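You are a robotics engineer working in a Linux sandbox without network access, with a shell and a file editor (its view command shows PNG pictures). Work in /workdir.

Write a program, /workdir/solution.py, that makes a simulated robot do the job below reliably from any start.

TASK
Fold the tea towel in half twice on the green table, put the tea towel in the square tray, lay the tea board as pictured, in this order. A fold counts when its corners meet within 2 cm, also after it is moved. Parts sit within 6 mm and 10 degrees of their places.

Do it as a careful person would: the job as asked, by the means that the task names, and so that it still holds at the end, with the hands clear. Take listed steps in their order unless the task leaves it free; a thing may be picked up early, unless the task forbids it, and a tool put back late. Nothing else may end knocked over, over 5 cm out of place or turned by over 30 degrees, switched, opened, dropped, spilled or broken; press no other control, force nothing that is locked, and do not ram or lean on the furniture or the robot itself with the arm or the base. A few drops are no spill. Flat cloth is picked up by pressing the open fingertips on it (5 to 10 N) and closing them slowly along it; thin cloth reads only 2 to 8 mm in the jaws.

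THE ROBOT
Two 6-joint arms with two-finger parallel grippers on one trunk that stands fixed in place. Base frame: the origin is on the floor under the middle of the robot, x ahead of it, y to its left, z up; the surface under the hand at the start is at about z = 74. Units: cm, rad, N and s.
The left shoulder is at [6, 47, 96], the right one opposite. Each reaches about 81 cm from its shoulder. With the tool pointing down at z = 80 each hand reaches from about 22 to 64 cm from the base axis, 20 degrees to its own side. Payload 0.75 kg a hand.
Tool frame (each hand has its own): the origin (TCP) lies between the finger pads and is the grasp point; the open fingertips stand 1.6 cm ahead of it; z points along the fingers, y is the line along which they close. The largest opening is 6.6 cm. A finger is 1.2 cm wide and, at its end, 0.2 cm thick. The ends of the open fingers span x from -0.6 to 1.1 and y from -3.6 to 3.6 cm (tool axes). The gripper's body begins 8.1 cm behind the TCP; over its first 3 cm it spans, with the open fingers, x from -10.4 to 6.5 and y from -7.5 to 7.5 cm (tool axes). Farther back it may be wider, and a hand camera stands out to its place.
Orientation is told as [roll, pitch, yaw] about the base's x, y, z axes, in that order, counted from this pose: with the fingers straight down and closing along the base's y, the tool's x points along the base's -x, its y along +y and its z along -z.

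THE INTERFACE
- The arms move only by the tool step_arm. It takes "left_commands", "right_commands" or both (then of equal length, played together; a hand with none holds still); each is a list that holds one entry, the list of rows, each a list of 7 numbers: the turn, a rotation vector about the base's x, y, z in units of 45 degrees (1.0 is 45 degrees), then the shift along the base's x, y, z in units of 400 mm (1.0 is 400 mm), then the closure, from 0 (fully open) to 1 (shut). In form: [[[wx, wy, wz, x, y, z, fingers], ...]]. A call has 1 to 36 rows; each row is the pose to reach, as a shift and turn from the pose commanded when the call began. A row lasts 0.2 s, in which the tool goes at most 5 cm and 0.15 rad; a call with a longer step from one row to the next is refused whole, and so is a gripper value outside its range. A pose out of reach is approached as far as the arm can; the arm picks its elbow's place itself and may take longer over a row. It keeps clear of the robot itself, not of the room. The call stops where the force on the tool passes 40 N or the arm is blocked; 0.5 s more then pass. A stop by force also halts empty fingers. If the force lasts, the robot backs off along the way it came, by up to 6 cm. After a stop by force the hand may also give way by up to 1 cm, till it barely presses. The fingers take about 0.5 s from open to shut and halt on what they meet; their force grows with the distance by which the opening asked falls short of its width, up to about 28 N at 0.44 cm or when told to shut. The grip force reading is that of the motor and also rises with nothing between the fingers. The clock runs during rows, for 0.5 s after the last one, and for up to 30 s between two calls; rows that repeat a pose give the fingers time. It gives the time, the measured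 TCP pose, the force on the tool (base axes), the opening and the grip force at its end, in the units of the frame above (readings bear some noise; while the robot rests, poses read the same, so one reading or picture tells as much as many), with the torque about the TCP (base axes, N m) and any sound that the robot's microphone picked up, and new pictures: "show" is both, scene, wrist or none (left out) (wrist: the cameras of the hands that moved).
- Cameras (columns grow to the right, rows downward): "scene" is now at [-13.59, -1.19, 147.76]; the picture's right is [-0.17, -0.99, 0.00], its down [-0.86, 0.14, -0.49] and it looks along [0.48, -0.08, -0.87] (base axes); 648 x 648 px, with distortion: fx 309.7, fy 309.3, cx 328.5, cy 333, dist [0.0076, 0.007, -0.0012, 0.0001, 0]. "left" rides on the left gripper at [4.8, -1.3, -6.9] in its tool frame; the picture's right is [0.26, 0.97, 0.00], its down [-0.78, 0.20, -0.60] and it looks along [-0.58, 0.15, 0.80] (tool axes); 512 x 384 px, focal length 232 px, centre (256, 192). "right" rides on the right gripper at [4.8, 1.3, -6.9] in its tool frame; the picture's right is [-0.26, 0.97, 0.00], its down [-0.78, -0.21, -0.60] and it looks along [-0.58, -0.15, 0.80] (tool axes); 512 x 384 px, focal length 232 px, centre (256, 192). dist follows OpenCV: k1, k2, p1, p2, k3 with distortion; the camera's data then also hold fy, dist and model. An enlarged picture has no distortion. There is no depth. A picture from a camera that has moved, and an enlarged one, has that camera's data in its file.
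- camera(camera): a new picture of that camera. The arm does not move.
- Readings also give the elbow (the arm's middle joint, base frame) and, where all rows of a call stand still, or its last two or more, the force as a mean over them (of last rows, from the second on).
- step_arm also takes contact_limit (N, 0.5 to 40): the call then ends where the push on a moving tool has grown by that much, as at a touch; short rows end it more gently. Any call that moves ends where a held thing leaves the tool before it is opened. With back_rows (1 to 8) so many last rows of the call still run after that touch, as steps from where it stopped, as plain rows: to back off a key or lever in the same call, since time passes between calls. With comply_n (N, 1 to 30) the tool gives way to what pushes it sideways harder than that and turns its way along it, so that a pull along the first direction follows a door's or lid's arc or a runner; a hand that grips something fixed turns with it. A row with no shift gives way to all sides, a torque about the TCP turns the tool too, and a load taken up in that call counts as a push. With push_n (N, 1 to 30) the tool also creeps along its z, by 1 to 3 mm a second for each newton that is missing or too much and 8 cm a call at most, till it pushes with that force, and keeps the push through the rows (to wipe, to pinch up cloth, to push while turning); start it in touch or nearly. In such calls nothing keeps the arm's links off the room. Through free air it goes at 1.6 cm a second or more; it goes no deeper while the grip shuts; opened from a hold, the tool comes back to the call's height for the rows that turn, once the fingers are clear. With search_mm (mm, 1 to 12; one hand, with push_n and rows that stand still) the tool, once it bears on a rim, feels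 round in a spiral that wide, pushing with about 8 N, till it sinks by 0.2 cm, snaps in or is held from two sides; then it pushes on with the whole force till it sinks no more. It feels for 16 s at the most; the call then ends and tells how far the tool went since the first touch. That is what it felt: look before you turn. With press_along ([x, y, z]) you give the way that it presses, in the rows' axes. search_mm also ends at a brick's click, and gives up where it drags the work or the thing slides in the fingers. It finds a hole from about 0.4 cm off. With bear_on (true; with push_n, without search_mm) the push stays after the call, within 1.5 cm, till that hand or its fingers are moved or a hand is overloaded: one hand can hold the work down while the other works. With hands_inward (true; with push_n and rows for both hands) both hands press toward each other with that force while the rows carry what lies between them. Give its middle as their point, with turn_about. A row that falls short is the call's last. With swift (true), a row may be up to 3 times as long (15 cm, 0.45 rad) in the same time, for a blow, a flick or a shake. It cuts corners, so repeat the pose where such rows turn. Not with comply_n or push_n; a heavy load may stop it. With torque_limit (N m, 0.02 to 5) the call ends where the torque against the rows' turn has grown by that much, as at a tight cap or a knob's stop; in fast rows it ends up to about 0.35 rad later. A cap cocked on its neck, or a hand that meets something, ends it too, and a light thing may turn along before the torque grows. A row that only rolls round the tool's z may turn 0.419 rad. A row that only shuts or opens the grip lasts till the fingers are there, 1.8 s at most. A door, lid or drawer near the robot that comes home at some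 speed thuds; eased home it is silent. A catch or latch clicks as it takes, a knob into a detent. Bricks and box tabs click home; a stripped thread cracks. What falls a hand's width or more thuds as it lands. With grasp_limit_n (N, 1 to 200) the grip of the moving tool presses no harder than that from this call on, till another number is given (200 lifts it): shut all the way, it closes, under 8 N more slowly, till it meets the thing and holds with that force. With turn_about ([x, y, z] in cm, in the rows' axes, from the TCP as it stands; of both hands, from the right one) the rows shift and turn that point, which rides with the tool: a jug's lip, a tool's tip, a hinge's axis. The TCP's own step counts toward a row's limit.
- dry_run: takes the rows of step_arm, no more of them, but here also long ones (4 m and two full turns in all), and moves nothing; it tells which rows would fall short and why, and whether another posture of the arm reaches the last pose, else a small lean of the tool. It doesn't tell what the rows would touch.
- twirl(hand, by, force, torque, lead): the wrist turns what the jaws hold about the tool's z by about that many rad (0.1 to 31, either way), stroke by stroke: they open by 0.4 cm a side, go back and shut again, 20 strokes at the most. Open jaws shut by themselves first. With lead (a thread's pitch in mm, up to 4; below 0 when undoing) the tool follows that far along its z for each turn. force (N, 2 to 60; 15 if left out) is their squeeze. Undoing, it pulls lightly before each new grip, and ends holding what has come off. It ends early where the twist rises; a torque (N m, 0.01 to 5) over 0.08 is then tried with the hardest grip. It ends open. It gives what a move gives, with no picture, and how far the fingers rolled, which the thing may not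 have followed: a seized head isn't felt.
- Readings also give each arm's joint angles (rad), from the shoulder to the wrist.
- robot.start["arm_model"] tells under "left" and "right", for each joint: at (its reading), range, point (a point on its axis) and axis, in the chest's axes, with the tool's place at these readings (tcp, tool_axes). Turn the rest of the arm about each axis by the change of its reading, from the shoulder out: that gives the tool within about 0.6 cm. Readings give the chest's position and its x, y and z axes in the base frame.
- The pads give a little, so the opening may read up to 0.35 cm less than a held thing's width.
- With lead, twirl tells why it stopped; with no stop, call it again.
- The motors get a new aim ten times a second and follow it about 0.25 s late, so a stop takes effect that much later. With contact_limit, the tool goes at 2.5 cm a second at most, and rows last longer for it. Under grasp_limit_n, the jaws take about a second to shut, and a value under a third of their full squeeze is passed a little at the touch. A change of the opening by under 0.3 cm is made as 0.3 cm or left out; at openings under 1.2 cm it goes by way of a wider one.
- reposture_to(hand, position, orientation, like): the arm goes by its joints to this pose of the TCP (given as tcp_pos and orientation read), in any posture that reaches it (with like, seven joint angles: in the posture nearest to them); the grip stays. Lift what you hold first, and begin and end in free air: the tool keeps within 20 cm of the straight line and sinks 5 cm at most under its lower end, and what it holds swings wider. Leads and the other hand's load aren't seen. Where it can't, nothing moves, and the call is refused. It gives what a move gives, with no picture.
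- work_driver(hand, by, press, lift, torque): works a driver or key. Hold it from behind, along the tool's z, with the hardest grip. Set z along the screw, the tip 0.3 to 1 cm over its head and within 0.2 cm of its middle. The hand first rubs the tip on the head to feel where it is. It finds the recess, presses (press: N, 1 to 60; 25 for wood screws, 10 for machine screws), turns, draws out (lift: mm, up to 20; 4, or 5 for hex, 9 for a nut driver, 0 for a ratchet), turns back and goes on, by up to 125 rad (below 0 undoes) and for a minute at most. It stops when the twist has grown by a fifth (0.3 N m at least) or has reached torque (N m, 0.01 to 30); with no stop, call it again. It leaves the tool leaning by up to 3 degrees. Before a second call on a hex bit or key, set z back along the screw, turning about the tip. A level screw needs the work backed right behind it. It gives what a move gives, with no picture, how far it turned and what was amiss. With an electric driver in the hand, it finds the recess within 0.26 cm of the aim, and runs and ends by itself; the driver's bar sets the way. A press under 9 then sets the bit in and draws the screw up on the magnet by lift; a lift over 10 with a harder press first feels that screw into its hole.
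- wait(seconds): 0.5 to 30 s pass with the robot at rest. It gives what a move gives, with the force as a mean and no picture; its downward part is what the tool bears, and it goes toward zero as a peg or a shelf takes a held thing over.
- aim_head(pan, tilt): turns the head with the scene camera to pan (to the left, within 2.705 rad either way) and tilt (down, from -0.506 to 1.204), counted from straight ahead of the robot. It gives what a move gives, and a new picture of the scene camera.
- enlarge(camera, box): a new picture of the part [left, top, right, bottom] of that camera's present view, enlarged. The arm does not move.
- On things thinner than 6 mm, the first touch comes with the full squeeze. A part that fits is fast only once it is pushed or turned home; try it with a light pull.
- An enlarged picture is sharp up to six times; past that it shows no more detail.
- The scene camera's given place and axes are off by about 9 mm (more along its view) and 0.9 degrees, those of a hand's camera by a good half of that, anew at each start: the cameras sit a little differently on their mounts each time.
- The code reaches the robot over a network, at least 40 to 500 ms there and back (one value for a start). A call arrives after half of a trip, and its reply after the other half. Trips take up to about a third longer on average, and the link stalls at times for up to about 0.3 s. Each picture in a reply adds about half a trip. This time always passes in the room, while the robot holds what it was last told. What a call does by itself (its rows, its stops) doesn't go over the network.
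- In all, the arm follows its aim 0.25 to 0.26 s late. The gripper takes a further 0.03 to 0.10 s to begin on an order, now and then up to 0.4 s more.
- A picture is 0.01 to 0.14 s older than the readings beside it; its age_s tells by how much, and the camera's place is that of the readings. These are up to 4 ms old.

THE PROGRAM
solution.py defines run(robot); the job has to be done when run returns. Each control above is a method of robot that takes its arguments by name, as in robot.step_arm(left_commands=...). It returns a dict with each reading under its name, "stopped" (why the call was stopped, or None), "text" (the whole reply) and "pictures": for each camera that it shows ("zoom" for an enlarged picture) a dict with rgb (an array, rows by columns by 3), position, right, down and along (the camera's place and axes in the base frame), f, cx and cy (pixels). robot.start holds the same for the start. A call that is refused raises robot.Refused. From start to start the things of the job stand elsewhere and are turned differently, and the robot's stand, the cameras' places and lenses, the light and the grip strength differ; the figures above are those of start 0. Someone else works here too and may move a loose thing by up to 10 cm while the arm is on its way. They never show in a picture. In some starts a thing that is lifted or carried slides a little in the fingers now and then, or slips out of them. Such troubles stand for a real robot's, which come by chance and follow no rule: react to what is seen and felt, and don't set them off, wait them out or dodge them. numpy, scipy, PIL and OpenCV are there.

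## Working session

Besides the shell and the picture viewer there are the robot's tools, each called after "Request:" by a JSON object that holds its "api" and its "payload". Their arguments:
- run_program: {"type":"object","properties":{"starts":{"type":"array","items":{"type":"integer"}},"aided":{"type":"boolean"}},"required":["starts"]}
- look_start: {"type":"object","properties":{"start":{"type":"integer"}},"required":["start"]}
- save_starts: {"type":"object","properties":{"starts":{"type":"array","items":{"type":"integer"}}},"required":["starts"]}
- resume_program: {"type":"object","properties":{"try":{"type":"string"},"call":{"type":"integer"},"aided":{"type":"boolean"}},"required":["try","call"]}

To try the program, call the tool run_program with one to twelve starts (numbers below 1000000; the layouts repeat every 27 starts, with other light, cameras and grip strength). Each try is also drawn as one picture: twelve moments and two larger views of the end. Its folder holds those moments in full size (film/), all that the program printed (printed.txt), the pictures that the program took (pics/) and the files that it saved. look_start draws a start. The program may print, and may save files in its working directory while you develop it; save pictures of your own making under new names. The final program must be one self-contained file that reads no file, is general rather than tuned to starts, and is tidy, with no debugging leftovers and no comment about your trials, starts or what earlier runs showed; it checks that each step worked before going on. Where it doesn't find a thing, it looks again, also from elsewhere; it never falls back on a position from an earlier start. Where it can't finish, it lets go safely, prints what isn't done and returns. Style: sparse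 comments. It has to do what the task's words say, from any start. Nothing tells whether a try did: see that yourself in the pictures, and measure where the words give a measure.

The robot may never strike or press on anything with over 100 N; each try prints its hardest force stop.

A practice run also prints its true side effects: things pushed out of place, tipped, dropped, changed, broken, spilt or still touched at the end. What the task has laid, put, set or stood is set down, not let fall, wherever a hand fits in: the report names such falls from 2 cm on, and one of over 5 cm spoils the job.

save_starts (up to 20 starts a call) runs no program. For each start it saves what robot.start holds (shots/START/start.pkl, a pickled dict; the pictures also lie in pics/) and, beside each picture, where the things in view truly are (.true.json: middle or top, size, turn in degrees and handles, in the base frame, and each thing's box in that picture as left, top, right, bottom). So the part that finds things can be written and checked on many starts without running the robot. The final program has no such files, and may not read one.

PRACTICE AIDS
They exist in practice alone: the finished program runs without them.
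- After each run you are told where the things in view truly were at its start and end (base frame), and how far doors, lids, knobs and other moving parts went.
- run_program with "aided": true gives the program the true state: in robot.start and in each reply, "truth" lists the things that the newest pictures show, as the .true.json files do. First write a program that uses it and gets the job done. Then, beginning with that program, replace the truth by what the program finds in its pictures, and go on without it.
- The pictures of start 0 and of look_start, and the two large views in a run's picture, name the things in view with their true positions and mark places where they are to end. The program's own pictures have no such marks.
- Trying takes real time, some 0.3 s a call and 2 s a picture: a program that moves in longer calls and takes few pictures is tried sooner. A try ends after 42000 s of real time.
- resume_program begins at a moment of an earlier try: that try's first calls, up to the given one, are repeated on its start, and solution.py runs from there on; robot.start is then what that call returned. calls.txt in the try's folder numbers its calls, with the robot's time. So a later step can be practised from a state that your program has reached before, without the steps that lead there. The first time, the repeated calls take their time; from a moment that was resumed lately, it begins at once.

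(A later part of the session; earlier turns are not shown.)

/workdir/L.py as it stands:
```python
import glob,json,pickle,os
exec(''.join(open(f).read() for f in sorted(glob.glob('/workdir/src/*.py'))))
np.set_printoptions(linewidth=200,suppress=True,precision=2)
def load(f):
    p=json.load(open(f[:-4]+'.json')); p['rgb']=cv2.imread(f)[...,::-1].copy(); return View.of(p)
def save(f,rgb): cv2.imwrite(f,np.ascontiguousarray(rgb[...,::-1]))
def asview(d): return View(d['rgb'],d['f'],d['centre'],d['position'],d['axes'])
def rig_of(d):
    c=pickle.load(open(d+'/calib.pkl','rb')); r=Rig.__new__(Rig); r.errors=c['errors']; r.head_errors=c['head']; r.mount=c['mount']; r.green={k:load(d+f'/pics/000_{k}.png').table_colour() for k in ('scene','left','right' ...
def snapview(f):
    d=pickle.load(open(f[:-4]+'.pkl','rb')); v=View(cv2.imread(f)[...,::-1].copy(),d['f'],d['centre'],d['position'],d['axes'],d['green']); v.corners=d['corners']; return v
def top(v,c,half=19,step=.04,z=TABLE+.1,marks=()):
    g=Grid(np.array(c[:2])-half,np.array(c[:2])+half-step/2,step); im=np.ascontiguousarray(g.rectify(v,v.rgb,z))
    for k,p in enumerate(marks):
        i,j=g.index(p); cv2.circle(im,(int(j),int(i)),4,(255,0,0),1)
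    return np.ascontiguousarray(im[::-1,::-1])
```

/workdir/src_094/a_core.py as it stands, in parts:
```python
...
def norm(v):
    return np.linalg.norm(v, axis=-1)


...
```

View /workdir/pics/a.png

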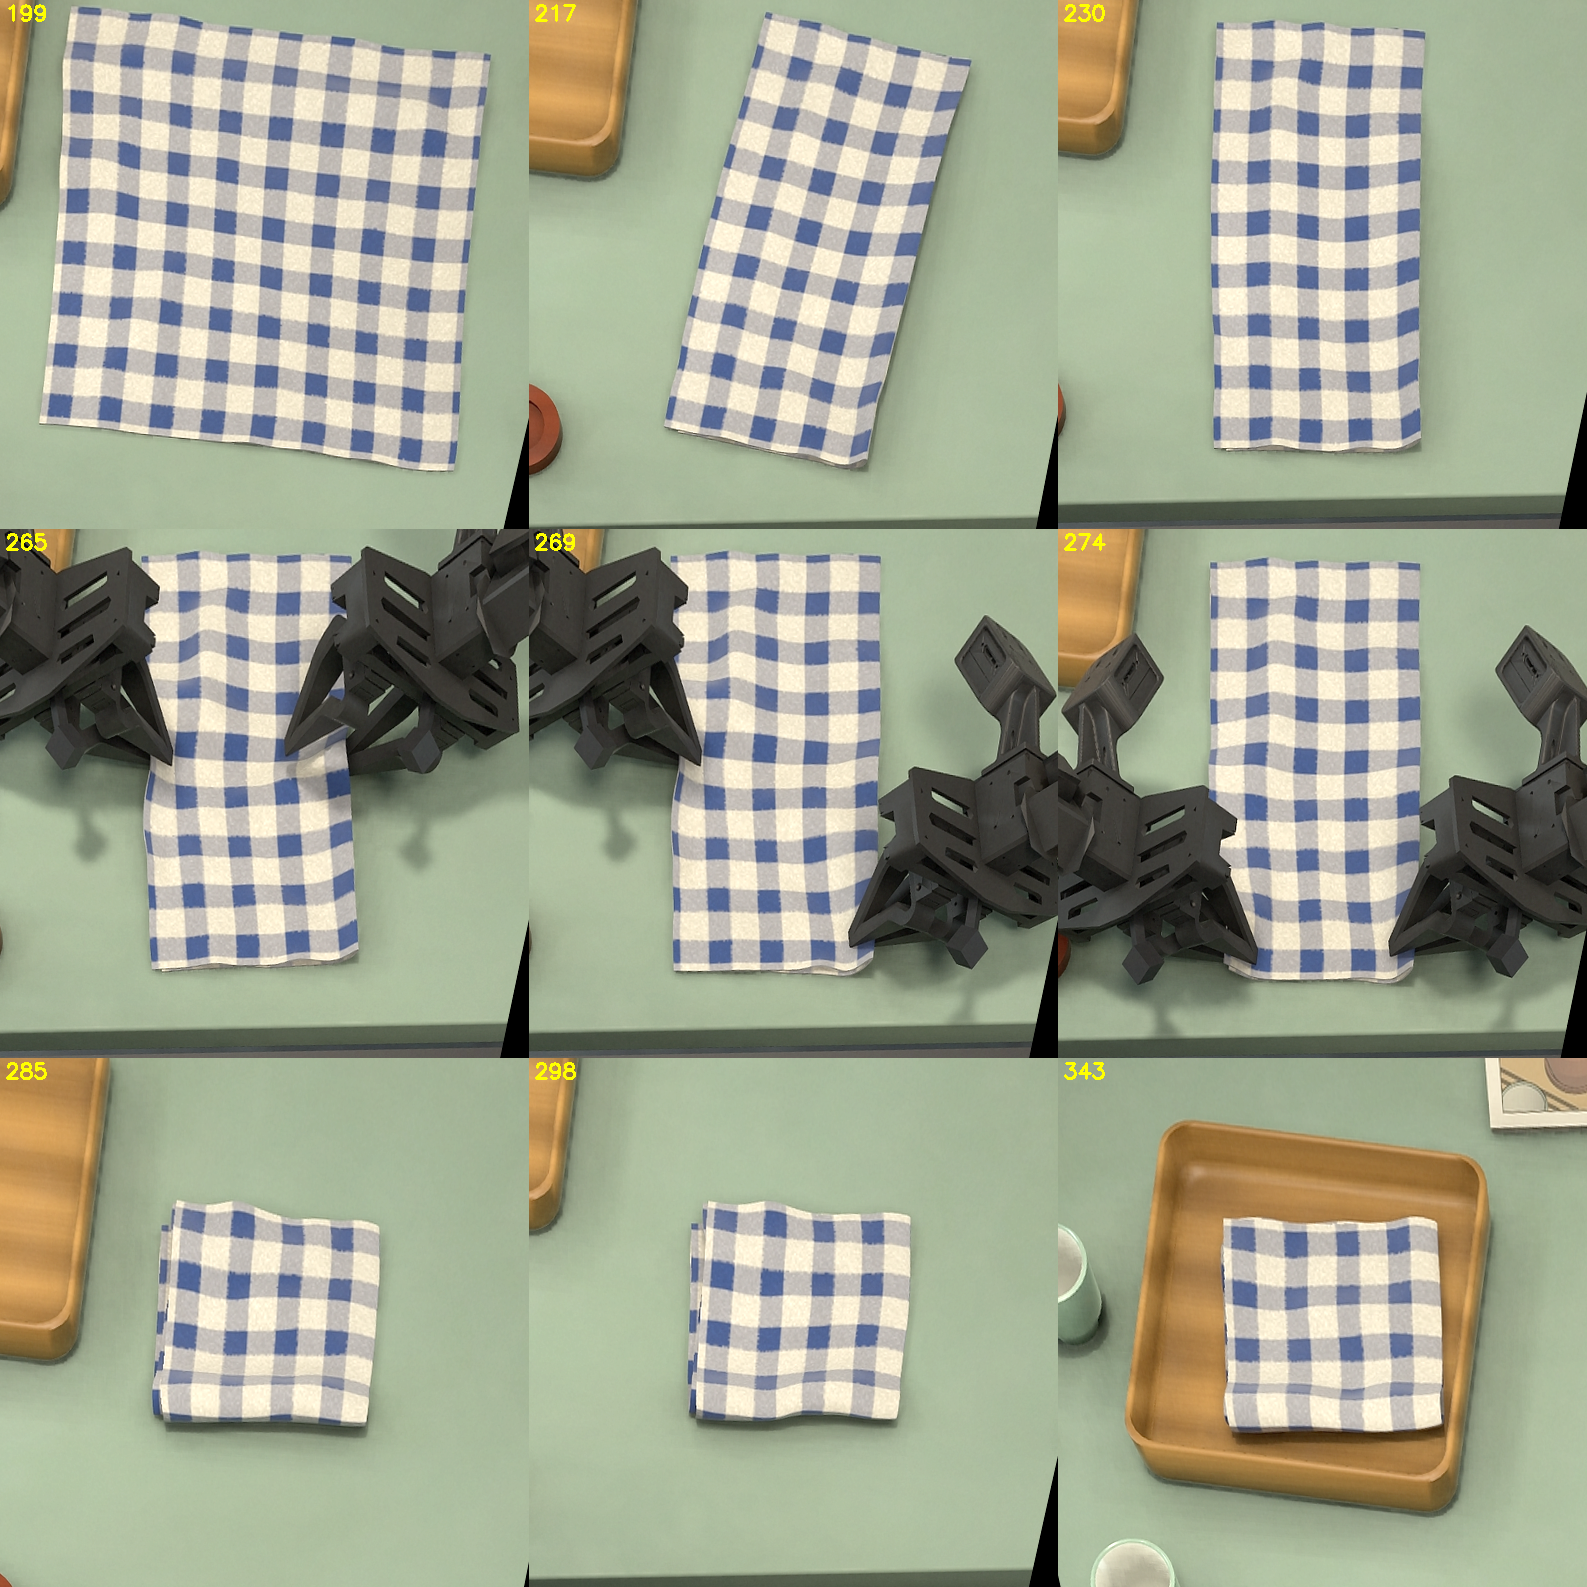

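```bash
cd /workdir && cat exp/t3.py exp/e18.py exp/r24.py; cat d41.py; head -c 3500 runs/093_start134/printed.txt; ls runs/093_start134 | head -30
```

```text
def fingers(rig,h):
    p,a=rig.pose(h); o=rig.opening(h)/2
    return np.round([p+a@(PAD+[0,s*o,0])-[0,0,TABLE] for s in (1,-1)],2).tolist()
def watch_folder(detail=False):
    trace(Folder,'fetch','unpinch','spread_by_one','stretch','trail','put_down','fold_once','fold_again','to_tray','lies_flat')
    def wrapm(name,after,before=None):
        f=getattr(Folder,name)
        def g(self,*a,**k):
            if before: before(self,*a)
            r=f(self,*a,**k); after(self,r,*a); return r
        setattr(Folder,name,g)
    def after_pinch(self,r,grips,*a):
        log(f'#{self.rig.robot.n} t={self.rig.robot.t} pinch',r,[(h,g.xy,round(np.degrees(g.yaw)),round(np.degrees(g.pitch)),'tip-aim',self.tips(h)-at(g.xy,TABLE),self.rig.opening(h)) for h,g in grips.items()])
    wrapm('pinch',after_pinch)
    def after_plan(self,r,cloth,*a): log('   plan',round(float(next(cloth.pairs())[0]),1),r and r[1:])
    wrapm('plan_spreading',after_plan)
    if detail:
        def mid(self): 
            hs=[h for h in HANDS if self.tips(h)[2]<TABLE+25] or HANDS; return np.mean([self.tips(h) for h in hs],0)
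        def sn(self,tag): m=mid(self); snap(self.rig,m[:2],tag,13,max(TABLE,m[2]-6))
        def after_follow(self,r,steps):
            log('      follow',r,[(h,self.tips(h)-[0,0,TABLE],'err',self.rig.position(h)-p[0]) for h,p in steps[-1].items()])
            if len(steps)>1: sn(self,'f')
        wrapm('follow',after_follow)
        wrapm('press',lambda self,r,grips,*a:log('      pressed',[(h,self.tips(h)-at(g.xy,TABLE)) for h,g in grips.items()]))
    def look(self,points,margin=3.0,floor=TABLE):
        rig=self.rig; view=rig.look("scene",at(points,floor),margin); t=rig.robot.truth.get('tea towel',{})
        n=f's{rig.robot.n:03d}'; cv2.imwrite(n+'.png',view.rgb[...,::-1]); tr=towel_truth(rig) if t else None
        pickle.dump(dict(f=view.f,centre=view.centre,position=view.position,axes=view.axes,green=view.green,corners=tr,floor=floor,ground=np.packbits(self.scene.ground),middle=(np.min(points,0)+np.max(points,0))/2,others=np.packbits(grown(self.scene.pixels_of_things(view),3))),open(n+'.pkl','wb'))
        log(f'#{rig.robot.n} t={rig.robot.t} rt={time.time()-_t0:.0f} SNAP',None if tr is None else np.round(tr-[0,0,TABLE],1).tolist(),'top',t.get('top_z'))
        return Cloth(view,(np.min(points,0)+np.max(points,0))/2,floor,grown(self.scene.pixels_of_things(view),3),self.scene.ground)
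    Folder.look=look
def flaws(cl,w,l):
    try: log('   flaws',cl.flaws(w,l),'corners',cl.corners.tolist() and np.round(cl.corners,1).tolist())
    except Trouble as e: log('   flaws',e)
def mism(rig):
    c=towel_truth(rig); return np.round(np.sort(cdist(c,c)[np.triu_indices(4,1)]),1).tolist()
def resume(robot,path,detail=True):
    d=pickle.load(open(path,'rb')); robot,rig,scene=load_state(robot,path); watch_folder(detail)
    F=Folder.__new__(Folder); F.rig,F.scene,F.porter=rig,scene,Porter(rig,scene); F.__dict__.update(d['folder']); F.map_room()
    return robot,rig,scene,F
import os
def rel(rig,out=AHEAD,order=None):
    c=towel_truth(rig); d=c[:,:2]-c[:,:2].mean(0); o=dict(zip('TABU',order))
    return ' '.join(f'{n}({d[o[n]]@out:.1f},{d[o[n]]@left_of(out):.1f},z{c[o[n],2]-TABLE:.1f})' for n in 'ATUB')+' top %.1f'%(rig.robot.truth['tea towel']['top_z']-TABLE)
def layers(c0,far):
    d=c0[:,:2]-c0[:,:2].mean(0); s=1 if far=='right' else -1
    return [int(np.argmax(d@(s*np.array(w)))) for w in ([1,1],[-1,1],[-1,-1],[1,-1])]
def strip_rel(rig,o):
    c=towel_truth(rig); return f'T-A {np.round(c[o[0]]-c[o[1]],1)[:2]} U-B {np.round(c[o[3]]-c[o[2]],1)[:2]}'
def absl(rig,o):
    c=towel_truth(rig)[o]-[0,0,TABLE]; return ' '.join(f'{n}({p[0]:.1f},{p[1]:.1f},z{p[2]:.1f})' for n,p in zip('ATUB',c[[1,0,3,2]]))
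def say2(*a): print(*a); log('>>>',*a)
class Enough(Exception): pass
CAP=[1e9,1e9]
def start_number(): return int(os.getcwd().split('start')[-1].split('/')[0].split('_')[0]) if 'start' in os.getcwd() else 0
def instrument(robot,rig,scene,F,limit=1e9,cycles=9,shots=True):
    prep=F.prepare; S=dict(k=0,phase=0,last=0,cycle=0,spin=0.)
    def prepare():
        if robot.t>CAP[S['cycle']>1]: raise Enough()
        cl=prep(); S['k']+=1; save_state(rig,scene,f"st{robot.n+1:03d}",folder={k:getattr(F,k) for k in ('place','strip','square','headroom')},o=S.get('o'))
        log('   area %.2f'%(cl.area/TOWEL**2))
        return cl
    F.prepare=prepare
    def hook(name,f):
        g=getattr(F,name); setattr(F,name,lambda *a,**k:f(g,*a,**k))
    def carrying(g,grip,c): r=g(grip,c); S['spin']=r[1][1]; log('   carrying %.1f'%r[0],round(grip.pitch,2),round(grip.yaw,2),np.array(r[1][1:])); return r
    hook('plan_carrying',carrying)
    def turnplan(g,c):
        r=g(c)
        if S['phase']==2: log('   turning %.1f'%r[0],np.round(c,1).tolist(),r[1] and [(h[0],round(p.gather.pitch,2),round(p.entry.pitch,2),round(p.end.pitch,2),round(p.entry.yaw,2),round(p.end.yaw,2),np.abs(p.steps-TURN).max(0).round(2).tolist()) for h,p in r[1].items()])
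        return r
    hook('plan_turning',turnplan)
    def halving(g,c,far): r=g(c,far); S.setdefault('fars',{})[far]=r[0]; S['far']=min(S['fars'],key=S['fars'].get); log('   halving',far,r[0],r[2]); return r
    hook('plan_halving',halving)
    def slide(g,gr,s): log('   slide',[(h,x.xy,round(x.pitch,2),np.atleast_2d(s[h])[-1]) for h,x in gr.items()]); return g(gr,s)
    hook('slide',slide)
    def passes(g,*a):
        if robot.t>limit: raise Enough()
        return g(*a)
    hook('plan_spreading',passes)
    def spread(g):
        S['cycle']+=1
        if S['cycle']>cycles: raise Enough()
        k=S['k']; r=g(); say2('flat after',S['k']-k-1,'t',robot.t); return r
    hook('spread',spread)
    def shot(tag,wrists=''):
        if not shots: return
        hands=HANDS if S['phase']==2 else ['left']; tag=tag if S['phase']==2 else 't'+tag
        tp=[rig.position(h)+TIP*rig.axes(h)[:,2] for h in hands]; m=np.mean(tp,0); snap(rig,m[:2],tag,15,max(TABLE,m[2]-6))
        log('   @',tag,'jaws',*[rig.opening(h) for h in hands],'tips',*[np.round(p-[0,0,TABLE],1) for p in tp],absl(rig,S['o']))
        for h in hands:
            if h[0] in wrists: p=F.tips(h); snap(rig,p[:2],tag+h[0].upper(),6.5,p[2]+1.0,h)
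    S['shot']=shot
    def phase(n):
        def f(g,*a,**k):
            S['phase']=S['last']=n
            if n==1: S['c0']=towel_truth(rig); S['fars']={}; log('   before',mism(rig))
            try: return g(*a,**k)
            finally:
                S['phase']=0
                if n==1: S['o']=layers(S['c0'],S['far']); log('LAYERS',S['o'])
        return f
    hook('fold_once',phase(1)); hook('fold_again',phase(2)); hook('to_tray',phase(3))
    def stage(g,cl,len_):
        r=g(cl,len_); o=S['o']
        try: fl=cl.flaws(TOWEL/2,TOWEL/2); fl=f'{np.round(fl[0],1)} {fl[1]:.1f} {fl[2]:.1f} ev {cl.evenness():.2f} corners {np.round(cl.corners,1).tolist()}'
        except Trouble: fl='-'
        log('   @ stage',r,absl(rig,o),fl); m=mism(rig)
        say2(('','fold1','fold2','tray')[S['last']],'stage',r,*((m[1],strip_rel(rig,o)) if m[2]>20 else (m[-1],rel(rig,heading(S['spin']) if S['last']==3 else AHEAD,o))))
        if r and r==S.get('force'): S['force']=None; say2('FORCED redo'); return 0
        return r
    hook('stage',stage)
    def clamp(g,*a):
        r=g(*a); say2('jaws',[rig.opening(h) for h in a[0]]) if not r else log('   jaws',[rig.opening(h) for h in a[0]]); shot('took','l'); return r
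    hook('clamp',clamp)
    def enter(g,*a): r=g(*a); shot('in','lr'); return r
    hook('enter',enter)
    def flatten(g,*a):
        snap(rig,scene.tray[:2],'prepat',13,TRAY_FLOOR); say2('prepat',mism(rig)[-1],rel(rig,heading(S['spin']),S['o'])); return g(*a)
    hook('flatten',flatten)
    def follow(g,steps,**k):
        r=g(steps,**k)
        if S['phase']==2 and k.get('rows')==3: shot('rise','lr')
        if S['phase']==2 and k.get('rows')==4 or S['phase']==3 and k.get('speed')==1.8: shot('land')
        return r
    hook('follow',follow)
    def pressed(g,grips,push):
        r=g(grips,push)
        if S['phase']>=2: log('      press',*[np.round(F.tips(h)-at(x.xy,x.floor),2) for h,x in grips.items()])
        if S['phase']==3 and 'left' in grips and shots: p=F.tips('left'); snap(rig,p[:2],'toutL',6.5,p[2]+1.0,'left')
        return r
    hook('press',pressed)
    def taking(g,c): r=g(c); S['phase']==3 and log('   taking %.1f'%r[0],np.round(c,1).tolist()); return r
    hook('plan_taking',taking)
    global turning
    turn0=turning
    def turning(hand,grip,start,corners,steps):
        r=turn0(hand,grip,start,corners,steps)
        if S['phase']==2 and rig.closure['left']==1: log('   @ aim',hand,np.round(corners,2).tolist(),'start',start,'grip',grip.xy,'end',np.round(r[-1][0]+TIP*r[-1][1][:,2],2))
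        return r
    return S
def keep(rig,v,tag,**kw):
    cv2.imwrite(f'w{rig.robot.n:04d}_{tag}.jpg',v.rgb[...,::-1],[cv2.IMWRITE_JPEG_QUALITY,95]); pickle.dump(dict(f=v.f,centre=v.centre,position=v.position,axes=v.axes,green=v.green,**kw),open(f'w{rig.robot.n:04d}_{tag}.pkl','wb'))
def watch_board():
    trace(Porter,'take','carry','set_aside','search','judge','recheck','make_way')
    for name in ('set_down','travel'):
        def w(f,name=name):
            def g(self,*a):
                r=f(self,*a)
                if not r: log('   FAILED',name)
                return r
            return g
        setattr(Porter,name,w(getattr(Porter,name)))
    lk=Rig.look
    def look(self,*a,**k): self.robot.view=lk(self,*a,**k); return self.robot.view
    Rig.look=look
    for name in ('observe','in_hand'):
        def w(f,name=name):
            def g(self,hand,a,*b):
                r=f(self,hand,a,*b); kind=a if b else a.kind; exp=b[0] if b else a.foot; got=r[0] if b else (r.foot if r else None)
                t=true_of(self.rig,self.scene,kind,exp); keep(self.rig,self.rig.robot.view,name,kind=kind.name,exp=exp,true=t)
                log(f'   #{self.rig.robot.n} {name} {kind.name} exp',exp,'seen-exp',None if got is None else got-exp,'true-exp',t and t[0]-exp,'tilt',t and t[1],'lev %.1f'%np.degrees(norm(turn_vector(r[1]))) if b else '' if not r else f'{np.degrees(r.tilt):.1f} proof {r.proof:.2f}','open',self.rig.opening(hand))
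                return r
            return g
        setattr(Porter,name,w(getattr(Porter,name)))
    fb=Scene.follow_board
    def follow_board(self,view):
        b=self.board; fb(self,view); t=self.rig.robot.truth.get('bamboo tea board')
        if b is not self.board: log('   BOARD moved',self.board-b,'true-mine',t and np.array(t['centre'][:2])-self.rig.robot.gauge-self.board[:2])
    Scene.follow_board=follow_board
def board_only(robot):
    robot,rig,scene=begin(robot); watch_board(); P=Porter(rig,scene)
    try: P.lay_board()
    except Trouble as e: say2('trouble',e); give_up(rig)
    except Exception: log(traceback.format_exc()); print('crash'); give_up(rig)
    final_report(rig,scene); say2('t',robot.t)
def whole(robot,limit,cycles,shots=True,force=None,board_until=1e9):
    robot,rig,scene=begin(robot); watch_folder(); watch_board(); trace(Folder,'smooth','comb','swivel','retrieve','rub','iron','shift','take_end','hold_border'); trace(Porter,'pull')
    P=Porter(rig,scene); F=Folder(rig,scene,P); log('zone',F.place,F.strip,F.square); instrument(robot,rig,scene,F,limit,cycles,shots)['force']=force
    for step in (F.fold_and_stow,P.lay_board):
        if step==P.lay_board and robot.t>board_until: return
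        try: step()
        except Enough: say2('enough'); rig.park()
        except Trouble as e: say2('trouble',e); give_up(rig)
        except Exception: log(traceback.format_exc()); print('crash'); give_up(rig)
    final_report(rig,scene)
CAP=[720,600]
def run(robot): whole(robot,560,2,board_until=0)
from L import *
import sys,re
for s in sys.argv[2:]:
    d=f'runs/{sys.argv[1]}_start{s}'; last=None
    for f in sorted(glob.glob(d+'/st*.pkl'),key=lambda p:int(p.split('/st')[-1][:-4])):
        P=pickle.load(open(f,'rb')); t=P['scene']['tray']
        if last is None or norm(t[:2]-last[:2])>.25 or abs(t[2]-last[2])>.02: print(s,P['n'],t)
        last=t
flat after 3 t 291.0
fold1 stage 1 0.5 T-A [-0.2  0.4] U-B [-0.2  0.2]
jaws [0.37]
jaws [0.39]
fold2 stage 2 0.8 A(-0.2,-0.2,z0.7) T(-0.2,-0.0,z0.4) U(0.0,0.2,z0.2) B(0.2,0.1,z0.1) top 1.7
prepat 0.8 A(-0.2,0.2,z1.1) T(0.1,0.2,z0.9) U(0.1,0.0,z0.8) B(0.1,-0.4,z0.6) top 3.2
tray stage 3 0.8 A(-0.2,0.2,z1.1) T(0.0,0.2,z0.9) U(0.1,-0.0,z0.8) B(0.0,-0.4,z0.6) top 2.2
calib.pkl
calls.txt
film
film.png
log.txt
pics
printed.txt
s094.pkl
s094.png
s107.pkl
s107.png
s130.pkl
s130.png
s143.pkl
s143.png
s156.pkl
s156.png
s173.pkl
s173.png
s181_rise.pkl
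s181_rise.png
s182_riseL.pkl
s182_riseL.png
s183_riseR.pkl
s183_riseR.png
s194_in.pkl
s194_in.png
s195_inL.pkl
s195_inL.png
s196_inR.pkl
```

```bash
cd /workdir && for s in $(seq 132 143); do echo "== $s"; grep -v "^flat" runs/093_start$s/printed.txt; done; echo; grep -h "jaws" runs/09[23]_start*/log.txt | grep -v "@" | awk '{print $NF, $(NF-1)}' | head -0; for s in $(seq 132 143); do echo -n "$s: "; grep -E "jaws|hold_border" runs/093_start$s/log.txt | grep -v "@" | tr -s ' ' | cut -c1-40 | tr '\n' ';'; echo; done
```

```text
== 132
fold1 stage 1 0.9 T-A [-0.8 -0.3] U-B [-0.5  0.2]
fold2 stage 0 0.9 T-A [-0.5 -0.7] U-B [-0.5  0.1]
enough
== 133
fold1 stage 1 1.2 T-A [-0.3  1.2] U-B [-0.2  0.4]
jaws [0.84]
jaws [0.32]
fold2 stage 2 1.7 A(-0.5,-0.7,z0.9) T(0.1,-0.4,z0.6) U(0.1,0.7,z0.2) B(0.1,0.4,z0.1) top 2.0
prepat 1.5 A(-0.2,-0.5,z1.6) T(0.4,-0.4,z1.1) U(0.2,0.7,z0.7) B(-0.3,0.1,z0.6) top 2.7
tray stage 3 1.7 A(-0.3,-0.5,z1.8) T(0.4,-0.5,z1.3) U(0.3,0.6,z0.7) B(-0.5,0.4,z0.6) top 2.6
== 134
fold1 stage 1 0.5 T-A [-0.2  0.4] U-B [-0.2  0.2]
jaws [0.37]
jaws [0.39]
fold2 stage 2 0.8 A(-0.2,-0.2,z0.7) T(-0.2,-0.0,z0.4) U(0.0,0.2,z0.2) B(0.2,0.1,z0.1) top 1.7
prepat 0.8 A(-0.2,0.2,z1.1) T(0.1,0.2,z0.9) U(0.1,0.0,z0.8) B(0.1,-0.4,z0.6) top 3.2
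tray stage 3 0.8 A(-0.2,0.2,z1.1) T(0.0,0.2,z0.9) U(0.1,-0.0,z0.8) B(0.0,-0.4,z0.6) top 2.2
== 135
fold1 stage 1 0.9 T-A [-0.6  0.7] U-B [-0.3  0.2]
jaws [0.4]
fold2 stage 2 1.2 A(-0.5,-0.1,z0.9) T(-0.1,0.2,z0.7) U(0.2,0.0,z0.2) B(0.4,-0.1,z0.1) top 2.0
prepat 1.9 A(-0.1,-0.0,z2.5) T(-0.0,0.3,z1.5) U(0.1,-0.3,z0.7) B(-0.1,-0.0,z0.6) top 3.2
tray stage 3 1.3 A(-0.1,0.2,z1.6) T(0.2,0.2,z1.2) U(0.4,-0.5,z0.6) B(-0.6,0.1,z0.6) top 2.6
== 136
fold1 stage 1 0.4 T-A [0.1 0.3] U-B [-0.1  0.1]
fold2 stage 1 0.4 T-A [0.  0.3] U-B [-0.1  0. ]
jaws [0.9]
fold2 stage 2 0.9 A(-0.2,-0.1,z0.9) T(-0.0,-0.1,z0.8) U(0.2,0.2,z0.2) B(0.1,0.1,z0.1) top 1.6
tray stage 2 1.2 A(-0.6,-0.0,z0.9) T(0.1,-0.2,z0.8) U(0.3,0.2,z0.2) B(0.1,0.1,z0.1) top 1.5
prepat 1.5 A(0.0,-0.1,z2.1) T(-0.1,0.1,z1.1) U(0.2,0.0,z0.7) B(-0.2,-0.1,z0.6) top 3.3
tray stage 3 0.9 A(-0.4,0.1,z1.3) T(0.0,0.1,z1.1) U(0.2,-0.0,z0.7) B(0.1,-0.1,z0.6) top 2.5
== 137
fold1 stage 0 3.9 T-A [0.8 3.8] U-B [1.3 0.3]
enough
== 138
fold1 stage 1 0.9 T-A [-0.4  0.8] U-B [-0.2  0.4]
fold2 stage 2 1.0 A(-0.3,-0.2,z1.0) T(0.1,0.1,z0.5) U(0.1,0.2,z0.3) B(0.0,-0.0,z0.1) top 1.9
prepat 1.7 A(0.1,-0.1,z2.3) T(0.5,-0.0,z1.4) U(0.3,0.2,z0.6) B(-0.8,-0.0,z1.1) top 2.4
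enough
== 139
fold1 stage 1 0.4 T-A [-0.2  0.3] U-B [ 0.2 -0.1]
fold2 stage 1 0.4 T-A [-0.2  0.3] U-B [ 0.  -0.1]
fold2 stage 2 0.8 A(-0.1,0.1,z0.8) T(-0.1,0.1,z0.6) U(0.4,-0.0,z0.2) B(-0.0,-0.0,z0.1) top 1.8
tray stage 2 0.9 A(-0.2,0.0,z0.8) T(-0.1,0.0,z0.6) U(0.4,-0.1,z0.2) B(0.0,-0.1,z0.1) top 1.6
prepat 1.1 A(-0.3,0.4,z1.2) T(0.0,0.2,z0.9) U(0.5,-0.1,z0.6) B(-0.3,-0.5,z0.6) top 2.6
tray stage 3 1.1 A(-0.3,0.4,z1.1) T(0.1,0.1,z1.0) U(0.6,-0.2,z0.6) B(-0.5,-0.3,z0.6) top 2.5
== 140
fold1 stage 1 1.6 T-A [1.  1.3] U-B [0.4 0.4]
fold2 stage 1 1.6 T-A [0.8 1.4] U-B [0.3 0.5]
fold2 stage 2 1.5 A(-0.1,-0.8,z0.7) T(-0.4,0.1,z0.9) U(0.5,0.5,z0.2) B(0.1,0.0,z0.1) top 3.0
tray stage 2 1.3 A(-0.1,-0.6,z0.7) T(-0.3,0.0,z0.8) U(0.5,0.5,z0.2) B(0.1,0.0,z0.1) top 2.3
prepat 1.1 A(-0.1,-0.4,z1.3) T(-0.0,-0.0,z1.0) U(0.4,0.3,z0.6) B(-0.3,0.2,z0.6) top 2.9
tray stage 3 1.1 A(-0.3,-0.4,z1.1) T(-0.0,-0.0,z1.0) U(0.5,0.1,z0.6) B(-0.2,0.3,z0.6) top 2.9
== 141
fold1 stage 1 0.5 T-A [-0.3  0.3] U-B [-0.3  0.2]
jaws [0.38]
jaws [0.46]
fold2 stage 2 1.1 A(-0.4,-0.3,z1.0) T(0.0,0.1,z0.5) U(0.2,0.1,z0.2) B(0.1,0.2,z0.1) top 1.8
prepat 1.2 A(-0.2,0.2,z1.7) T(0.1,0.2,z0.7) U(0.3,-0.1,z0.7) B(-0.2,-0.3,z0.6) top 2.8
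enough
== 142
fold1 stage 1 0.6 T-A [0.3 0.5] U-B [-0.1  0.3]
fold2 stage 2 1.5 A(0.4,-0.4,z0.7) T(0.1,-0.7,z0.4) U(-0.2,0.8,z0.2) B(-0.2,0.4,z0.1) top 2.8
prepat 0.9 A(0.2,-0.1,z1.4) T(-0.0,-0.2,z0.9) U(-0.1,0.4,z0.7) B(-0.1,-0.1,z0.6) top 2.8
tray stage 3 0.8 A(0.2,-0.1,z1.0) T(0.1,-0.3,z0.9) U(0.1,0.4,z0.8) B(-0.5,0.1,z0.6) top 2.6
== 143
fold1 stage 1 0.9 T-A [-0.1  0.9] U-B [-0.2 -0.2]
jaws [0.5]
fold2 stage 2 1.0 A(-0.4,-0.2,z0.9) T(-0.1,0.2,z0.4) U(0.3,-0.1,z0.2) B(0.0,0.1,z0.1) top 2.9
tray stage 2 1.0 A(-0.5,-0.1,z0.8) T(-0.1,0.1,z0.4) U(0.4,-0.1,z0.2) B(0.1,0.1,z0.1) top 2.8
jaws [0.94]
tray stage 2 1.0 A(-0.2,0.3,z0.9) T(0.0,0.1,z0.2) U(0.2,-0.3,z0.2) B(-0.0,-0.2,z0.1) top 2.9
prepat 1.6 A(-0.3,0.4,z2.0) T(-0.1,0.3,z1.4) U(0.3,-0.4,z1.0) B(0.0,-0.3,z0.6) top 3.0
tray stage 0 0.9 A(0.0,0.3,z1.1) T(0.2,0.2,z0.7) U(0.3,-0.2,z0.6) B(-0.5,-0.2,z0.6) top 2.6
enough

132: 
133: #198 t=394.4 rt=1415 SNAP rise [[27.6, -;#199 t=394.4 rt=1417 SNAP riseL [[27.6, ;#200 t=394.4 rt=1419 SNAP riseR [[27.6, ;#211 t=413.3 rt=1468 SNAP in [[27.6, -1.;#212 t=413.3 rt=1472 SNAP inL [[27.6, -1;#213 t=413.3 rt=1476 SNAP inR [[27.6, -1;>>> jaws [0.84];#215 t=417.4 rt=1493 SNAP took [[27.4, -;#216 t=417.4 rt=1497 SNAP tookL [[27.4, ;>>> jaws [0.32];#219 t=423.3 rt=1526 SNAP took [[27.4, -;#220 t=423.3 rt=1530 SNAP tookL [[27.4, ; jaws [0.23];#223 t=429.4 rt=1562 SNAP took [[27.4, -;#224 t=429.4 rt=1566 SNAP tookL [[27.4, ;#213-224 t=429.4 rt=1566 hold_border Gri; jaws [0.29];#229 t=439.1 rt=1629 SNAP took [[27.4, -;#230 t=439.1 rt=1633 SNAP tookL [[27.4, ; jaws [0.23];#235 t=449.0 rt=1747 SNAP took [[27.3, -;#236 t=449.0 rt=1756 SNAP tookL [[27.3, ;#240 t=459.7 rt=1875 SNAP land [[53.8, -;#260 t=499.6 rt=2092 SNAP toutL [[54.0, ;#265 t=505.7 rt=2168 SNAP toutL [[54.0, ;#268 t=509.8 rt=2216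 SNAP tin [[54.0, -0;#269 t=509.8 rt=2224 SNAP tinL [[54.0, -; jaws [0.41];#273 t=516.4 rt=2286 SNAP ttook [[55.5, ;#274 t=516.4 rt=2291 SNAP ttookL [[55.6,;#279 t=533.1 rt=2437 SNAP tland [[62.3, ;#284 t=541.7 rt=2473 SNAP prepat [[62.9,;#289 t=550.5 rt=2518 SNAP toutL [[63.1, ;
134: #181 t=378.5 rt=1324 SNAP rise [[27.5, 6;#182 t=378.5 rt=1327 SNAP riseL [[27.5, ;#183 t=378.5 rt=1329 SNAP riseR [[27.5, ;#194 t=399.0 rt=1382 SNAP in [[27.5, 6.1;#195 t=399.0 rt=1387 SNAP inL [[27.5, 6.;#196 t=399.0 rt=1391 SNAP inR [[27.5, 6.;>>> jaws [0.37];#198 t=403.8 rt=1415 SNAP took [[27.3, 6;#199 t=403.8 rt=1420 SNAP tookL [[27.2, ;>>> jaws [0.39];#202 t=410.4 rt=1455 SNAP took [[27.2, 6;#203 t=410.4 rt=1459 SNAP tookL [[27.1, ; jaws [0.4];#206 t=417.0 rt=1495 SNAP took [[27.2, 7;#207 t=417.0 rt=1500 SNAP tookL [[27.2, ;#196-207 t=417.0 rt=1500 hold_border Gri; jaws [0.28];#212 t=427.7 rt=1571 SNAP took [[27.2, 7;#213 t=427.7 rt=1579 SNAP tookL [[27.2, ; jaws [0.27];#218 t=438.4 rt=1707 SNAP took [[27.1, 7;#219 t=438.4 rt=1726 SNAP tookL [[27.0, ;#223 t=449.7 rt=1837 SNAP land [[53.9, 5;#243 t=492.6 rt=2058 SNAP toutL [[54.2, ;#248 t=499.4 rt=2132 SNAP toutL [[54.2, ;#251 t=503.9 rt=2185 SNAP tin [[54.2, 7.;#252 t=503.9 rt=2196 SNAP tinL [[54.2, 7; jaws [0.37];#256 t=511.5 rt=2260 SNAP ttook [[55.4, ;#257 t=511.5 rt=2266 SNAP ttookL [[55.4,;#262 t=529.7 rt=2413 SNAP tland [[63.4, ;#267 t=538.8 rt=2448 SNAP prepat [[62.5,;#272 t=547.7 rt=2481 SNAP toutL [[62.8, ;
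135: #198 t=321.9 rt=1275 SNAP rise [[27.5, 4;#199 t=321.9 rt=1276 SNAP riseL [[27.5, ;#200 t=321.9 rt=1277 SNAP riseR [[27.5, ;#211 t=336.6 rt=1316 SNAP in [[27.5, 4.9;#212 t=336.6 rt=1318 SNAP inL [[27.5, 4.;#213 t=336.6 rt=1319 SNAP inR [[27.5, 4.;>>> jaws [0.4];#215 t=339.1 rt=1338 SNAP took [[27.5, 4;#216 t=339.1 rt=1340 SNAP tookL [[27.5, ; jaws [0.27];#219 t=343.8 rt=1377 SNAP took [[27.4, 4;#220 t=343.8 rt=1379 SNAP tookL [[27.4, ;#213-220 t=343.8 rt=1379 hold_border Gri; jaws [0.23];#225 t=351.5 rt=1437 SNAP took [[27.3, 4;#226 t=351.5 rt=1439 SNAP tookL [[27.3, ; jaws [0.42];#231 t=359.5 rt=1486 SNAP took [[27.1, 4;#232 t=359.5 rt=1488 SNAP tookL [[27.1, ;#236 t=368.2 rt=1555 SNAP land [[53.7, 2;#264 t=410.6 rt=1854 SNAP toutL [[54.1, ;#269 t=415.4 rt=1903 SNAP toutL [[54.1, ;#272 t=418.6 rt=1933 SNAP tin [[54.3, 4.;#273 t=418.6 rt=1935 SNAP tinL [[54.3, 4; jaws [0.36];#277 t=423.6 rt=1977 SNAP ttook [[55.9, ;#278 t=423.6 rt=1979 SNAP ttookL [[55.9,;#283 t=439.1 rt=2101 SNAP tland [[62.7, ;#288 t=446.1 rt=2143 SNAP prepat [[62.2,;#293 t=452.8 rt=2172 SNAP toutL [[62.4, ;
136: #205 t=365.3 rt=1369 SNAP rise [[26.4, 0;#206 t=365.3 rt=1370 SNAP riseL [[26.4, ;#207 t=365.3 rt=1371 SNAP riseR [[26.4, ;#218 t=381.2 rt=1411 SNAP in [[26.2, 0.1;#219 t=381.2 rt=1414 SNAP inL [[26.2, 0.;#220 t=381.2 rt=1416 SNAP inR [[26.2, 0.;>>> jaws [0.9];#222 t=384.2 rt=1432 SNAP took [[26.0, 0;#223 t=384.2 rt=1434 SNAP tookL [[26.0, ; jaws [0.28];#226 t=389.3 rt=1460 SNAP took [[26.2, 0;#227 t=389.3 rt=1462 SNAP tookL [[26.2, ;#220-227 t=389.3 rt=1462 hold_border Gri; jaws [0.25];#232 t=397.8 rt=1512 SNAP took [[26.2, 0;#233 t=397.8 rt=1515 SNAP tookL [[26.2, ; jaws [0.3];#238 t=406.5 rt=1577 SNAP took [[26.3, 0;#239 t=406.5 rt=1580 SNAP tookL [[26.3, ;#243 t=416.3 rt=1709 SNAP land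 [[53.2, -;#258 t=440.8 rt=1821 SNAP toutL [[53.5, ;#277 t=473.9 rt=2053 SNAP toutL [[43.6, ;#282 t=479.2 rt=2121 SNAP toutL [[43.6, ;#285 t=482.8 rt=2169 SNAP tin [[43.8, 0.;#286 t=482.8 rt=2176 SNAP tinL [[43.8, 0; jaws [0.55];#290 t=488.5 rt=2231 SNAP ttook [[44.7, ;#291 t=488.5 rt=2234 SNAP ttookL [[44.7,;#296 t=503.7 rt=2359 SNAP tland [[61.2, ;#301 t=511.3 rt=2394 SNAP prepat [[61.7,;#306 t=518.7 rt=2428 SNAP toutL [[61.9, ;
137: 
138: #287 t=584.5 rt=2252 SNAP rise [[27.7, 5;#288 t=584.5 rt=2254 SNAP riseL [[27.7, ;#289 t=584.5 rt=2256 SNAP riseR [[27.7, ;#300 t=604.1 rt=2306 SNAP in [[27.7, 5.4;#301 t=604.1 rt=2311 SNAP inL [[27.7, 5.;#302 t=604.1 rt=2317 SNAP inR [[27.7, 5.; jaws [0.27];#304 t=608.4 rt=2346 SNAP took [[27.7, 5;#305 t=608.4 rt=2351 SNAP tookL [[27.7, ;#302-305 t=608.4 rt=2351 hold_border Gri; jaws [0.31];#310 t=618.8 rt=2417 SNAP took [[27.8, 6;#311 t=618.8 rt=2422 SNAP tookL [[27.8, ; jaws [0.23];#316 t=629.2 rt=2489 SNAP took [[27.0, 5;#317 t=629.2 rt=2493 SNAP tookL [[27.0, ;#321 t=639.8 rt=2569 SNAP land [[54.4, 4;#345 t=686.1 rt=2860 SNAP toutL [[54.0, ;#350 t=692.6 rt=2932 SNAP toutL [[54.0, ;#353 t=697.0 rt=2984 SNAP tin [[53.9, 6.;#354 t=697.0 rt=2991 SNAP tinL [[53.9, 6; jaws [0.47];#358 t=704.0 rt=3055 SNAP ttook [[55.6, ;#359 t=704.0 rt=3062 SNAP ttookL [[55.6,;#364 t=724.8 rt=3237 SNAP tland [[64.0, ;#369 t=734.7 rt=3279 SNAP prepat [[61.4,;#374 t=743.4 rt=3319 SNAP toutL [[61.5, ;
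139: #227 t=412.7 rt=1473 SNAP rise [[26.7, 1;#228 t=412.7 rt=1474 SNAP riseL [[26.7, ;#229 t=412.7 rt=1476 SNAP riseR [[26.7, ;#240 t=429.9 rt=1515 SNAP in [[26.7, 11.;#241 t=429.9 rt=1518 SNAP inL [[26.7, 11;#242 t=429.9 rt=1521 SNAP inR [[26.7, 11; jaws [0.31];#244 t=433.4 rt=1541 SNAP took [[26.9, 1;#245 t=433.4 rt=1544 SNAP tookL [[26.9, ;#242-245 t=433.4 rt=1544 hold_border Gri; jaws [0.31];#250 t=442.5 rt=1610 SNAP took [[27.0, 1;#251 t=442.5 rt=1614 SNAP tookL [[27.0, ; jaws [0.27];#256 t=451.8 rt=1762 SNAP took [[26.8, 1;#257 t=451.8 rt=1766 SNAP tookL [[26.8, ;#261 t=461.9 rt=1860 SNAP land [[53.7, 1;#276 t=488.8 rt=1951 SNAP toutL [[54.2, ;#295 t=524.0 rt=2177 SNAP toutL [[51.1, ;#300 t=529.6 rt=2245 SNAP toutL [[51.1, ;#303 t=533.3 rt=2295 SNAP tin [[51.0, 9.;#304 t=533.3 rt=2301 SNAP tinL [[51.0, 9; jaws [0.41];#308 t=539.4 rt=2358 SNAP ttook [[52.5, ;#309 t=539.4 rt=2361 SNAP ttookL [[52.5,;#314 t=556.0 rt=2508 SNAP tland [[48.6, ;#319 t=563.3 rt=2552 SNAP prepat [[49.0,;#324 t=570.6 rt=2616 SNAP toutL [[49.2, ;
140: #249 t=404.7 rt=1482 SNAP rise [[27.5, -;#250 t=404.7 rt=1483 SNAP riseL [[27.5, ;#251 t=404.7 rt=1484 SNAP riseR [[27.5, ;#262 t=419.1 rt=1519 SNAP in [[27.2, -3.;#263 t=419.1 rt=1521 SNAP inL [[27.2, -3;#264 t=419.1 rt=1522 SNAP inR [[27.2, -3; jaws [0.23];#266 t=421.7 rt=1538 SNAP took [[27.1, -;#267 t=421.7 rt=1540 SNAP tookL [[27.1, ;#264-267 t=421.7 rt=1540 hold_border Gri; jaws [0.38];#272 t=429.4 rt=1592 SNAP took [[27.2, -;#273 t=429.4 rt=1594 SNAP tookL [[27.2, ; jaws [0.23];#278 t=437.5 rt=1700 SNAP took [[27.1, -;#279 t=437.5 rt=1704 SNAP tookL [[27.1, ;#283 t=446.5 rt=1808 SNAP land [[54.9, -;#298 t=470.5 rt=1899 SNAP toutL [[55.1, ;#317 t=503.2 rt=2099 SNAP toutL [[42.6, ;#320 t=506.3 rt=2131 SNAP tin [[42.5, -1;#321 t=506.3 rt=2133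 SNAP tinL [[42.5, -; jaws [0.46];#325 t=511.4 rt=2179 SNAP ttook [[44.2, ;#326 t=511.4 rt=2182 SNAP ttookL [[44.2,;#331 t=526.4 rt=2325 SNAP tland [[64.7, ;#336 t=533.7 rt=2355 SNAP prepat [[64.8,;#341 t=540.7 rt=2384 SNAP toutL [[65.1, ;
141: #376 t=627.0 rt=2432 SNAP rise [[27.5, 4;#377 t=627.0 rt=2433 SNAP riseL [[27.5, ;#378 t=627.0 rt=2434 SNAP riseR [[27.5, ;#389 t=642.1 rt=2471 SNAP in [[27.4, 4.4;#390 t=642.1 rt=2472 SNAP inL [[27.4, 4.;#391 t=642.1 rt=2474 SNAP inR [[27.4, 4.;>>> jaws [0.38];#393 t=644.8 rt=2492 SNAP took [[27.3, 4;#394 t=644.8 rt=2494 SNAP tookL [[27.3, ;>>> jaws [0.46];#397 t=649.6 rt=2522 SNAP took [[27.4, 5;#398 t=649.6 rt=2524 SNAP tookL [[27.3, ; jaws [0.27];#401 t=654.4 rt=2553 SNAP took [[27.3, 5;#402 t=654.4 rt=2555 SNAP tookL [[27.3, ;#391-402 t=654.4 rt=2555 hold_border Gri; jaws [0.27];#407 t=662.1 rt=2618 SNAP took [[27.1, 4;#408 t=662.1 rt=2620 SNAP tookL [[27.1, ; jaws [0.23];#413 t=670.3 rt=2698 SNAP took [[26.7, 4;#414 t=670.3 rt=2700 SNAP tookL [[26.7, ;#418 t=679.3 rt=2780 SNAP land [[54.1, 1;#442 t=717.3 rt=2991 SNAP toutL [[54.3, ;#447 t=722.2 rt=3042 SNAP toutL [[54.3, ;#450 t=725.5 rt=3084 SNAP tin [[54.4, 4.;#451 t=725.5 rt=3087 SNAP tinL [[54.4, 4; jaws [0.42];#455 t=731.8 rt=3148 SNAP ttook [[54.9, ;#456 t=731.8 rt=3150 SNAP ttookL [[54.9,;#461 t=748.0 rt=3262 SNAP tland [[57.4, ;#466 t=755.4 rt=3297 SNAP prepat [[56.2,;#471 t=762.1 rt=3333 SNAP toutL [[56.6, ;
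142: #207 t=378.4 rt=1346 SNAP rise [[27.9, 6;#208 t=378.4 rt=1347 SNAP riseL [[27.9, ;#209 t=378.4 rt=1348 SNAP riseR [[27.9, ;#220 t=395.4 rt=1404 SNAP in [[27.9, 6.1;#221 t=395.4 rt=1408 SNAP inL [[27.9, 6.;#222 t=395.4 rt=1412 SNAP inR [[27.9, 6.; jaws [0.29];#224 t=398.8 rt=1430 SNAP took [[28.2, 6;#225 t=398.8 rt=1433 SNAP tookL [[28.2, ;#222-225 t=398.8 rt=1433 hold_border Gri; jaws [0.23];#230 t=407.6 rt=1484 SNAP took [[28.5, 7;#231 t=407.6 rt=1487 SNAP tookL [[28.5, ; jaws [0.28];#236 t=416.8 rt=1544 SNAP took [[26.1, 5;#237 t=416.8 rt=1548 SNAP tookL [[26.1, ;#241 t=426.5 rt=1632 SNAP land [[54.7, 4;#269 t=473.6 rt=1961 SNAP toutL [[55.1, ;#274 t=479.1 rt=2016 SNAP toutL [[55.2, ;#277 t=482.8 rt=2052 SNAP tin [[55.1, 7.;#278 t=482.8 rt=2056 SNAP tinL [[55.1, 7; jaws [0.41];#282 t=489.4 rt=2125 SNAP ttook [[56.5, ;#283 t=489.4 rt=2132 SNAP ttookL [[56.5,;#288 t=505.0 rt=2279 SNAP tland [[58.7, ;#293 t=512.7 rt=2312 SNAP prepat [[58.5,;#298 t=520.0 rt=2353 SNAP toutL [[58.5, ;
143: #199 t=327.0 rt=1254 SNAP rise [[28.8, 3;#200 t=327.0 rt=1255 SNAP riseL [[28.8, ;#201 t=327.0 rt=1256 SNAP riseR [[28.8, ;#212 t=341.5 rt=1299 SNAP in [[28.7, 3.3;#213 t=341.5 rt=1301 SNAP inL [[28.7, 3.;#214 t=341.5 rt=1303 SNAP inR [[28.7, 3.;>>> jaws [0.5];#216 t=344.1 rt=1325 SNAP took [[29.0, 4;#217 t=344.1 rt=1326 SNAP tookL [[29.0, ; jaws [0.29];#220 t=349.2 rt=1367 SNAP took [[29.0, 4;#221 t=349.2 rt=1369 SNAP tookL [[29.0, ;#214-221 t=349.2 rt=1369 hold_border Gri; jaws [0.29];#226 t=356.8 rt=1417 SNAP took [[29.0, 4;#227 t=356.8 rt=1419 SNAP tookL [[29.0, ; jaws [0.25];#232 t=364.6 rt=1468 SNAP took [[28.8, 3;#233 t=364.6 rt=1469 SNAP tookL [[28.8, ;#237 t=373.3 rt=1532 SNAP land [[55.2, 1;#252 t=396.3 rt=1624 SNAP toutL [[56.2, ;#271 t=427.6 rt=1893 SNAP toutL [[48.1, ;#276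 t=432.2 rt=1939 SNAP toutL [[48.1, ;#279 t=435.3 rt=1972 SNAP tin [[48.3, 4.;#280 t=435.3 rt=1974 SNAP tinL [[48.3, 4;>>> jaws [0.94];#284 t=440.8 rt=2020 SNAP ttook [[49.4, ;#285 t=440.8 rt=2022 SNAP ttookL [[49.4,;#313 t=482.4 rt=2256 SNAP toutL [[49.1, ;#318 t=487.2 rt=2309 SNAP toutL [[49.1, ;#321 t=490.3 rt=2340 SNAP tin [[49.1, 5.;#322 t=490.3 rt=2344 SNAP tinL [[49.1, 5; jaws [0.4];#326 t=495.4 rt=2388 SNAP ttook [[50.7, ;#327 t=495.4 rt=2390 SNAP ttookL [[50.7,;#332 t=510.0 rt=2491 SNAP tland [[64.9, ;#337 t=517.0 rt=2523 SNAP prepat [[65.2,;#342 t=523.9 rt=2575 SNAP toutL [[65.1, ;
```

```bash
cd /workdir && cat > d48.py <<'EOF'
import numpy as np
np.set_printoptions(precision=1,suppress=True,linewidth=200)
D={144:([60.8,26.6],[[63.1,35.4,75.7],[63.1,35.8,74.6],[63.3,35.8,74.7],[63.3,35.6,74.9]]),
145:([58.2,22.6],[[63.2,29.9,76.0],[62.4,30.0,74.6],[63.5,30.6,74.6],[63.5,29.9,75.3]]),
146:([59.2,20.7],[[65.4,27.6,75.2],[65.8,27.3,74.6],[65.8,27.5,74.7],[66.2,27.6,74.9]]),
147:([61.2,28.8],[[62.8,38.2,75.3],[62.6,37.9,74.6],[62.9,38.5,74.8],[63.2,38.1,75.3]]),
148:([62.3,27.6],[[62.9,36.9,74.6],[62.8,37.0,75.5],[63.7,37.0,75.5],[63.6,36.8,75.8]]),
149:([57.1,32.1],[[64.2,37.5,75.4],[64.8,38.0,74.6],[65.0,38.0,74.8],[64.3,38.1,75.0]]),
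150:([58.6,33.2],[[61.4,42.0,75.0],[62.2,41.7,74.6],[62.2,42.0,74.7],[61.7,42.3,74.8]]),
151:([58.9,17.9],[[65.6,24.6,75.6],[63.3,24.3,74.6],[65.0,25.0,74.6],[65.9,24.5,75.2]]),
152:([60.6,20.5],[[66.8,27.6,75.1],[66.3,27.2,74.6],[67.1,27.2,74.8],[67.1,27.6,74.9]]),
154:([57.6,22.3],[[64.6,28.3,75.0],[65.4,27.7,74.6],[65.1,28.4,74.6],[65.0,28.2,74.8]]),
155:([62.9,21.4],[[67.2,29.7,75.5],[66.3,29.2,74.6],[67.4,29.7,74.9],[66.9,29.6,75.1]])}
for s,(m,c) in D.items():
    c=np.array(c); d=c[:,:2].mean(0)-m; a=np.arctan2(d[1],d[0])-np.pi/4; R=np.array([[np.cos(a),-np.sin(a)],[np.sin(a),np.cos(a)]])
    o=np.argsort(-c[:,2],kind='stable'); r=np.c_[(c[:,:2]-c[:,:2].mean(0))@R,c[:,2]-74]
    print(s,'max %.2f'%np.linalg.norm(c[:,None]-c,axis=-1).max(),'spin %.2f'%a,*r[o])
EOF
python d48.py
```

```text
144 max 1.17 spin 0.53 [-0.2 -0.2  1.7] [ 0.1 -0.1  0.9] [0.2 0.1 0.7] [-0.   0.2  0.6]
145 max 1.62 spin 0.20 [ 0.  -0.2  2. ] [ 0.3 -0.3  1.3] [-0.8  0.1  0.6] [0.4 0.4 0.6]
146 max 0.85 spin 0.01 [-0.4  0.1  1.2] [0.4 0.1 0.9] [0.  0.  0.7] [-0.  -0.2  0.6]
147 max 0.94 spin 0.61 [-0.   0.1  1.3] [ 0.2 -0.2  1.3] [0.2 0.3 0.8] [-0.4 -0.1  0.6]
148 max 1.39 spin 0.68 [ 0.2 -0.3  1.8] [-0.3  0.3  1.5] [ 0.4 -0.2  1.5] [-0.3  0.2  0.6]
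149 max 1.12 spin -0.13 [-0.3 -0.4  1.4] [-0.3  0.2  1. ] [0.4 0.2 0.8] [0.2 0.1 0.6]
150 max 0.94 spin 0.43 [-0.4  0.2  1. ] [-0.   0.3  0.8] [ 0.3 -0.1  0.7] [ 0.2 -0.4  0.6]
151 max 2.68 spin 0.05 [ 0.6 -0.   1.6] [ 0.9 -0.1  1.2] [-1.7 -0.2  0.6] [0.1 0.4 0.6]
152 max 0.94 spin 0.05 [-0.   0.2  1.1] [0.3 0.2 0.9] [ 0.3 -0.2  0.8] [-0.5 -0.2  0.6]
154 max 1.08 spin -0.12 [-0.4  0.1  1. ] [-0.   0.   0.8] [ 0.4 -0.4  0.6] [0.  0.3 0.6]
155 max 1.37 spin 0.32 [0.3 0.1 1.5] [-0.   0.1  1.1] [ 0.5 -0.   0.9] [-0.7 -0.1  0.6]
```

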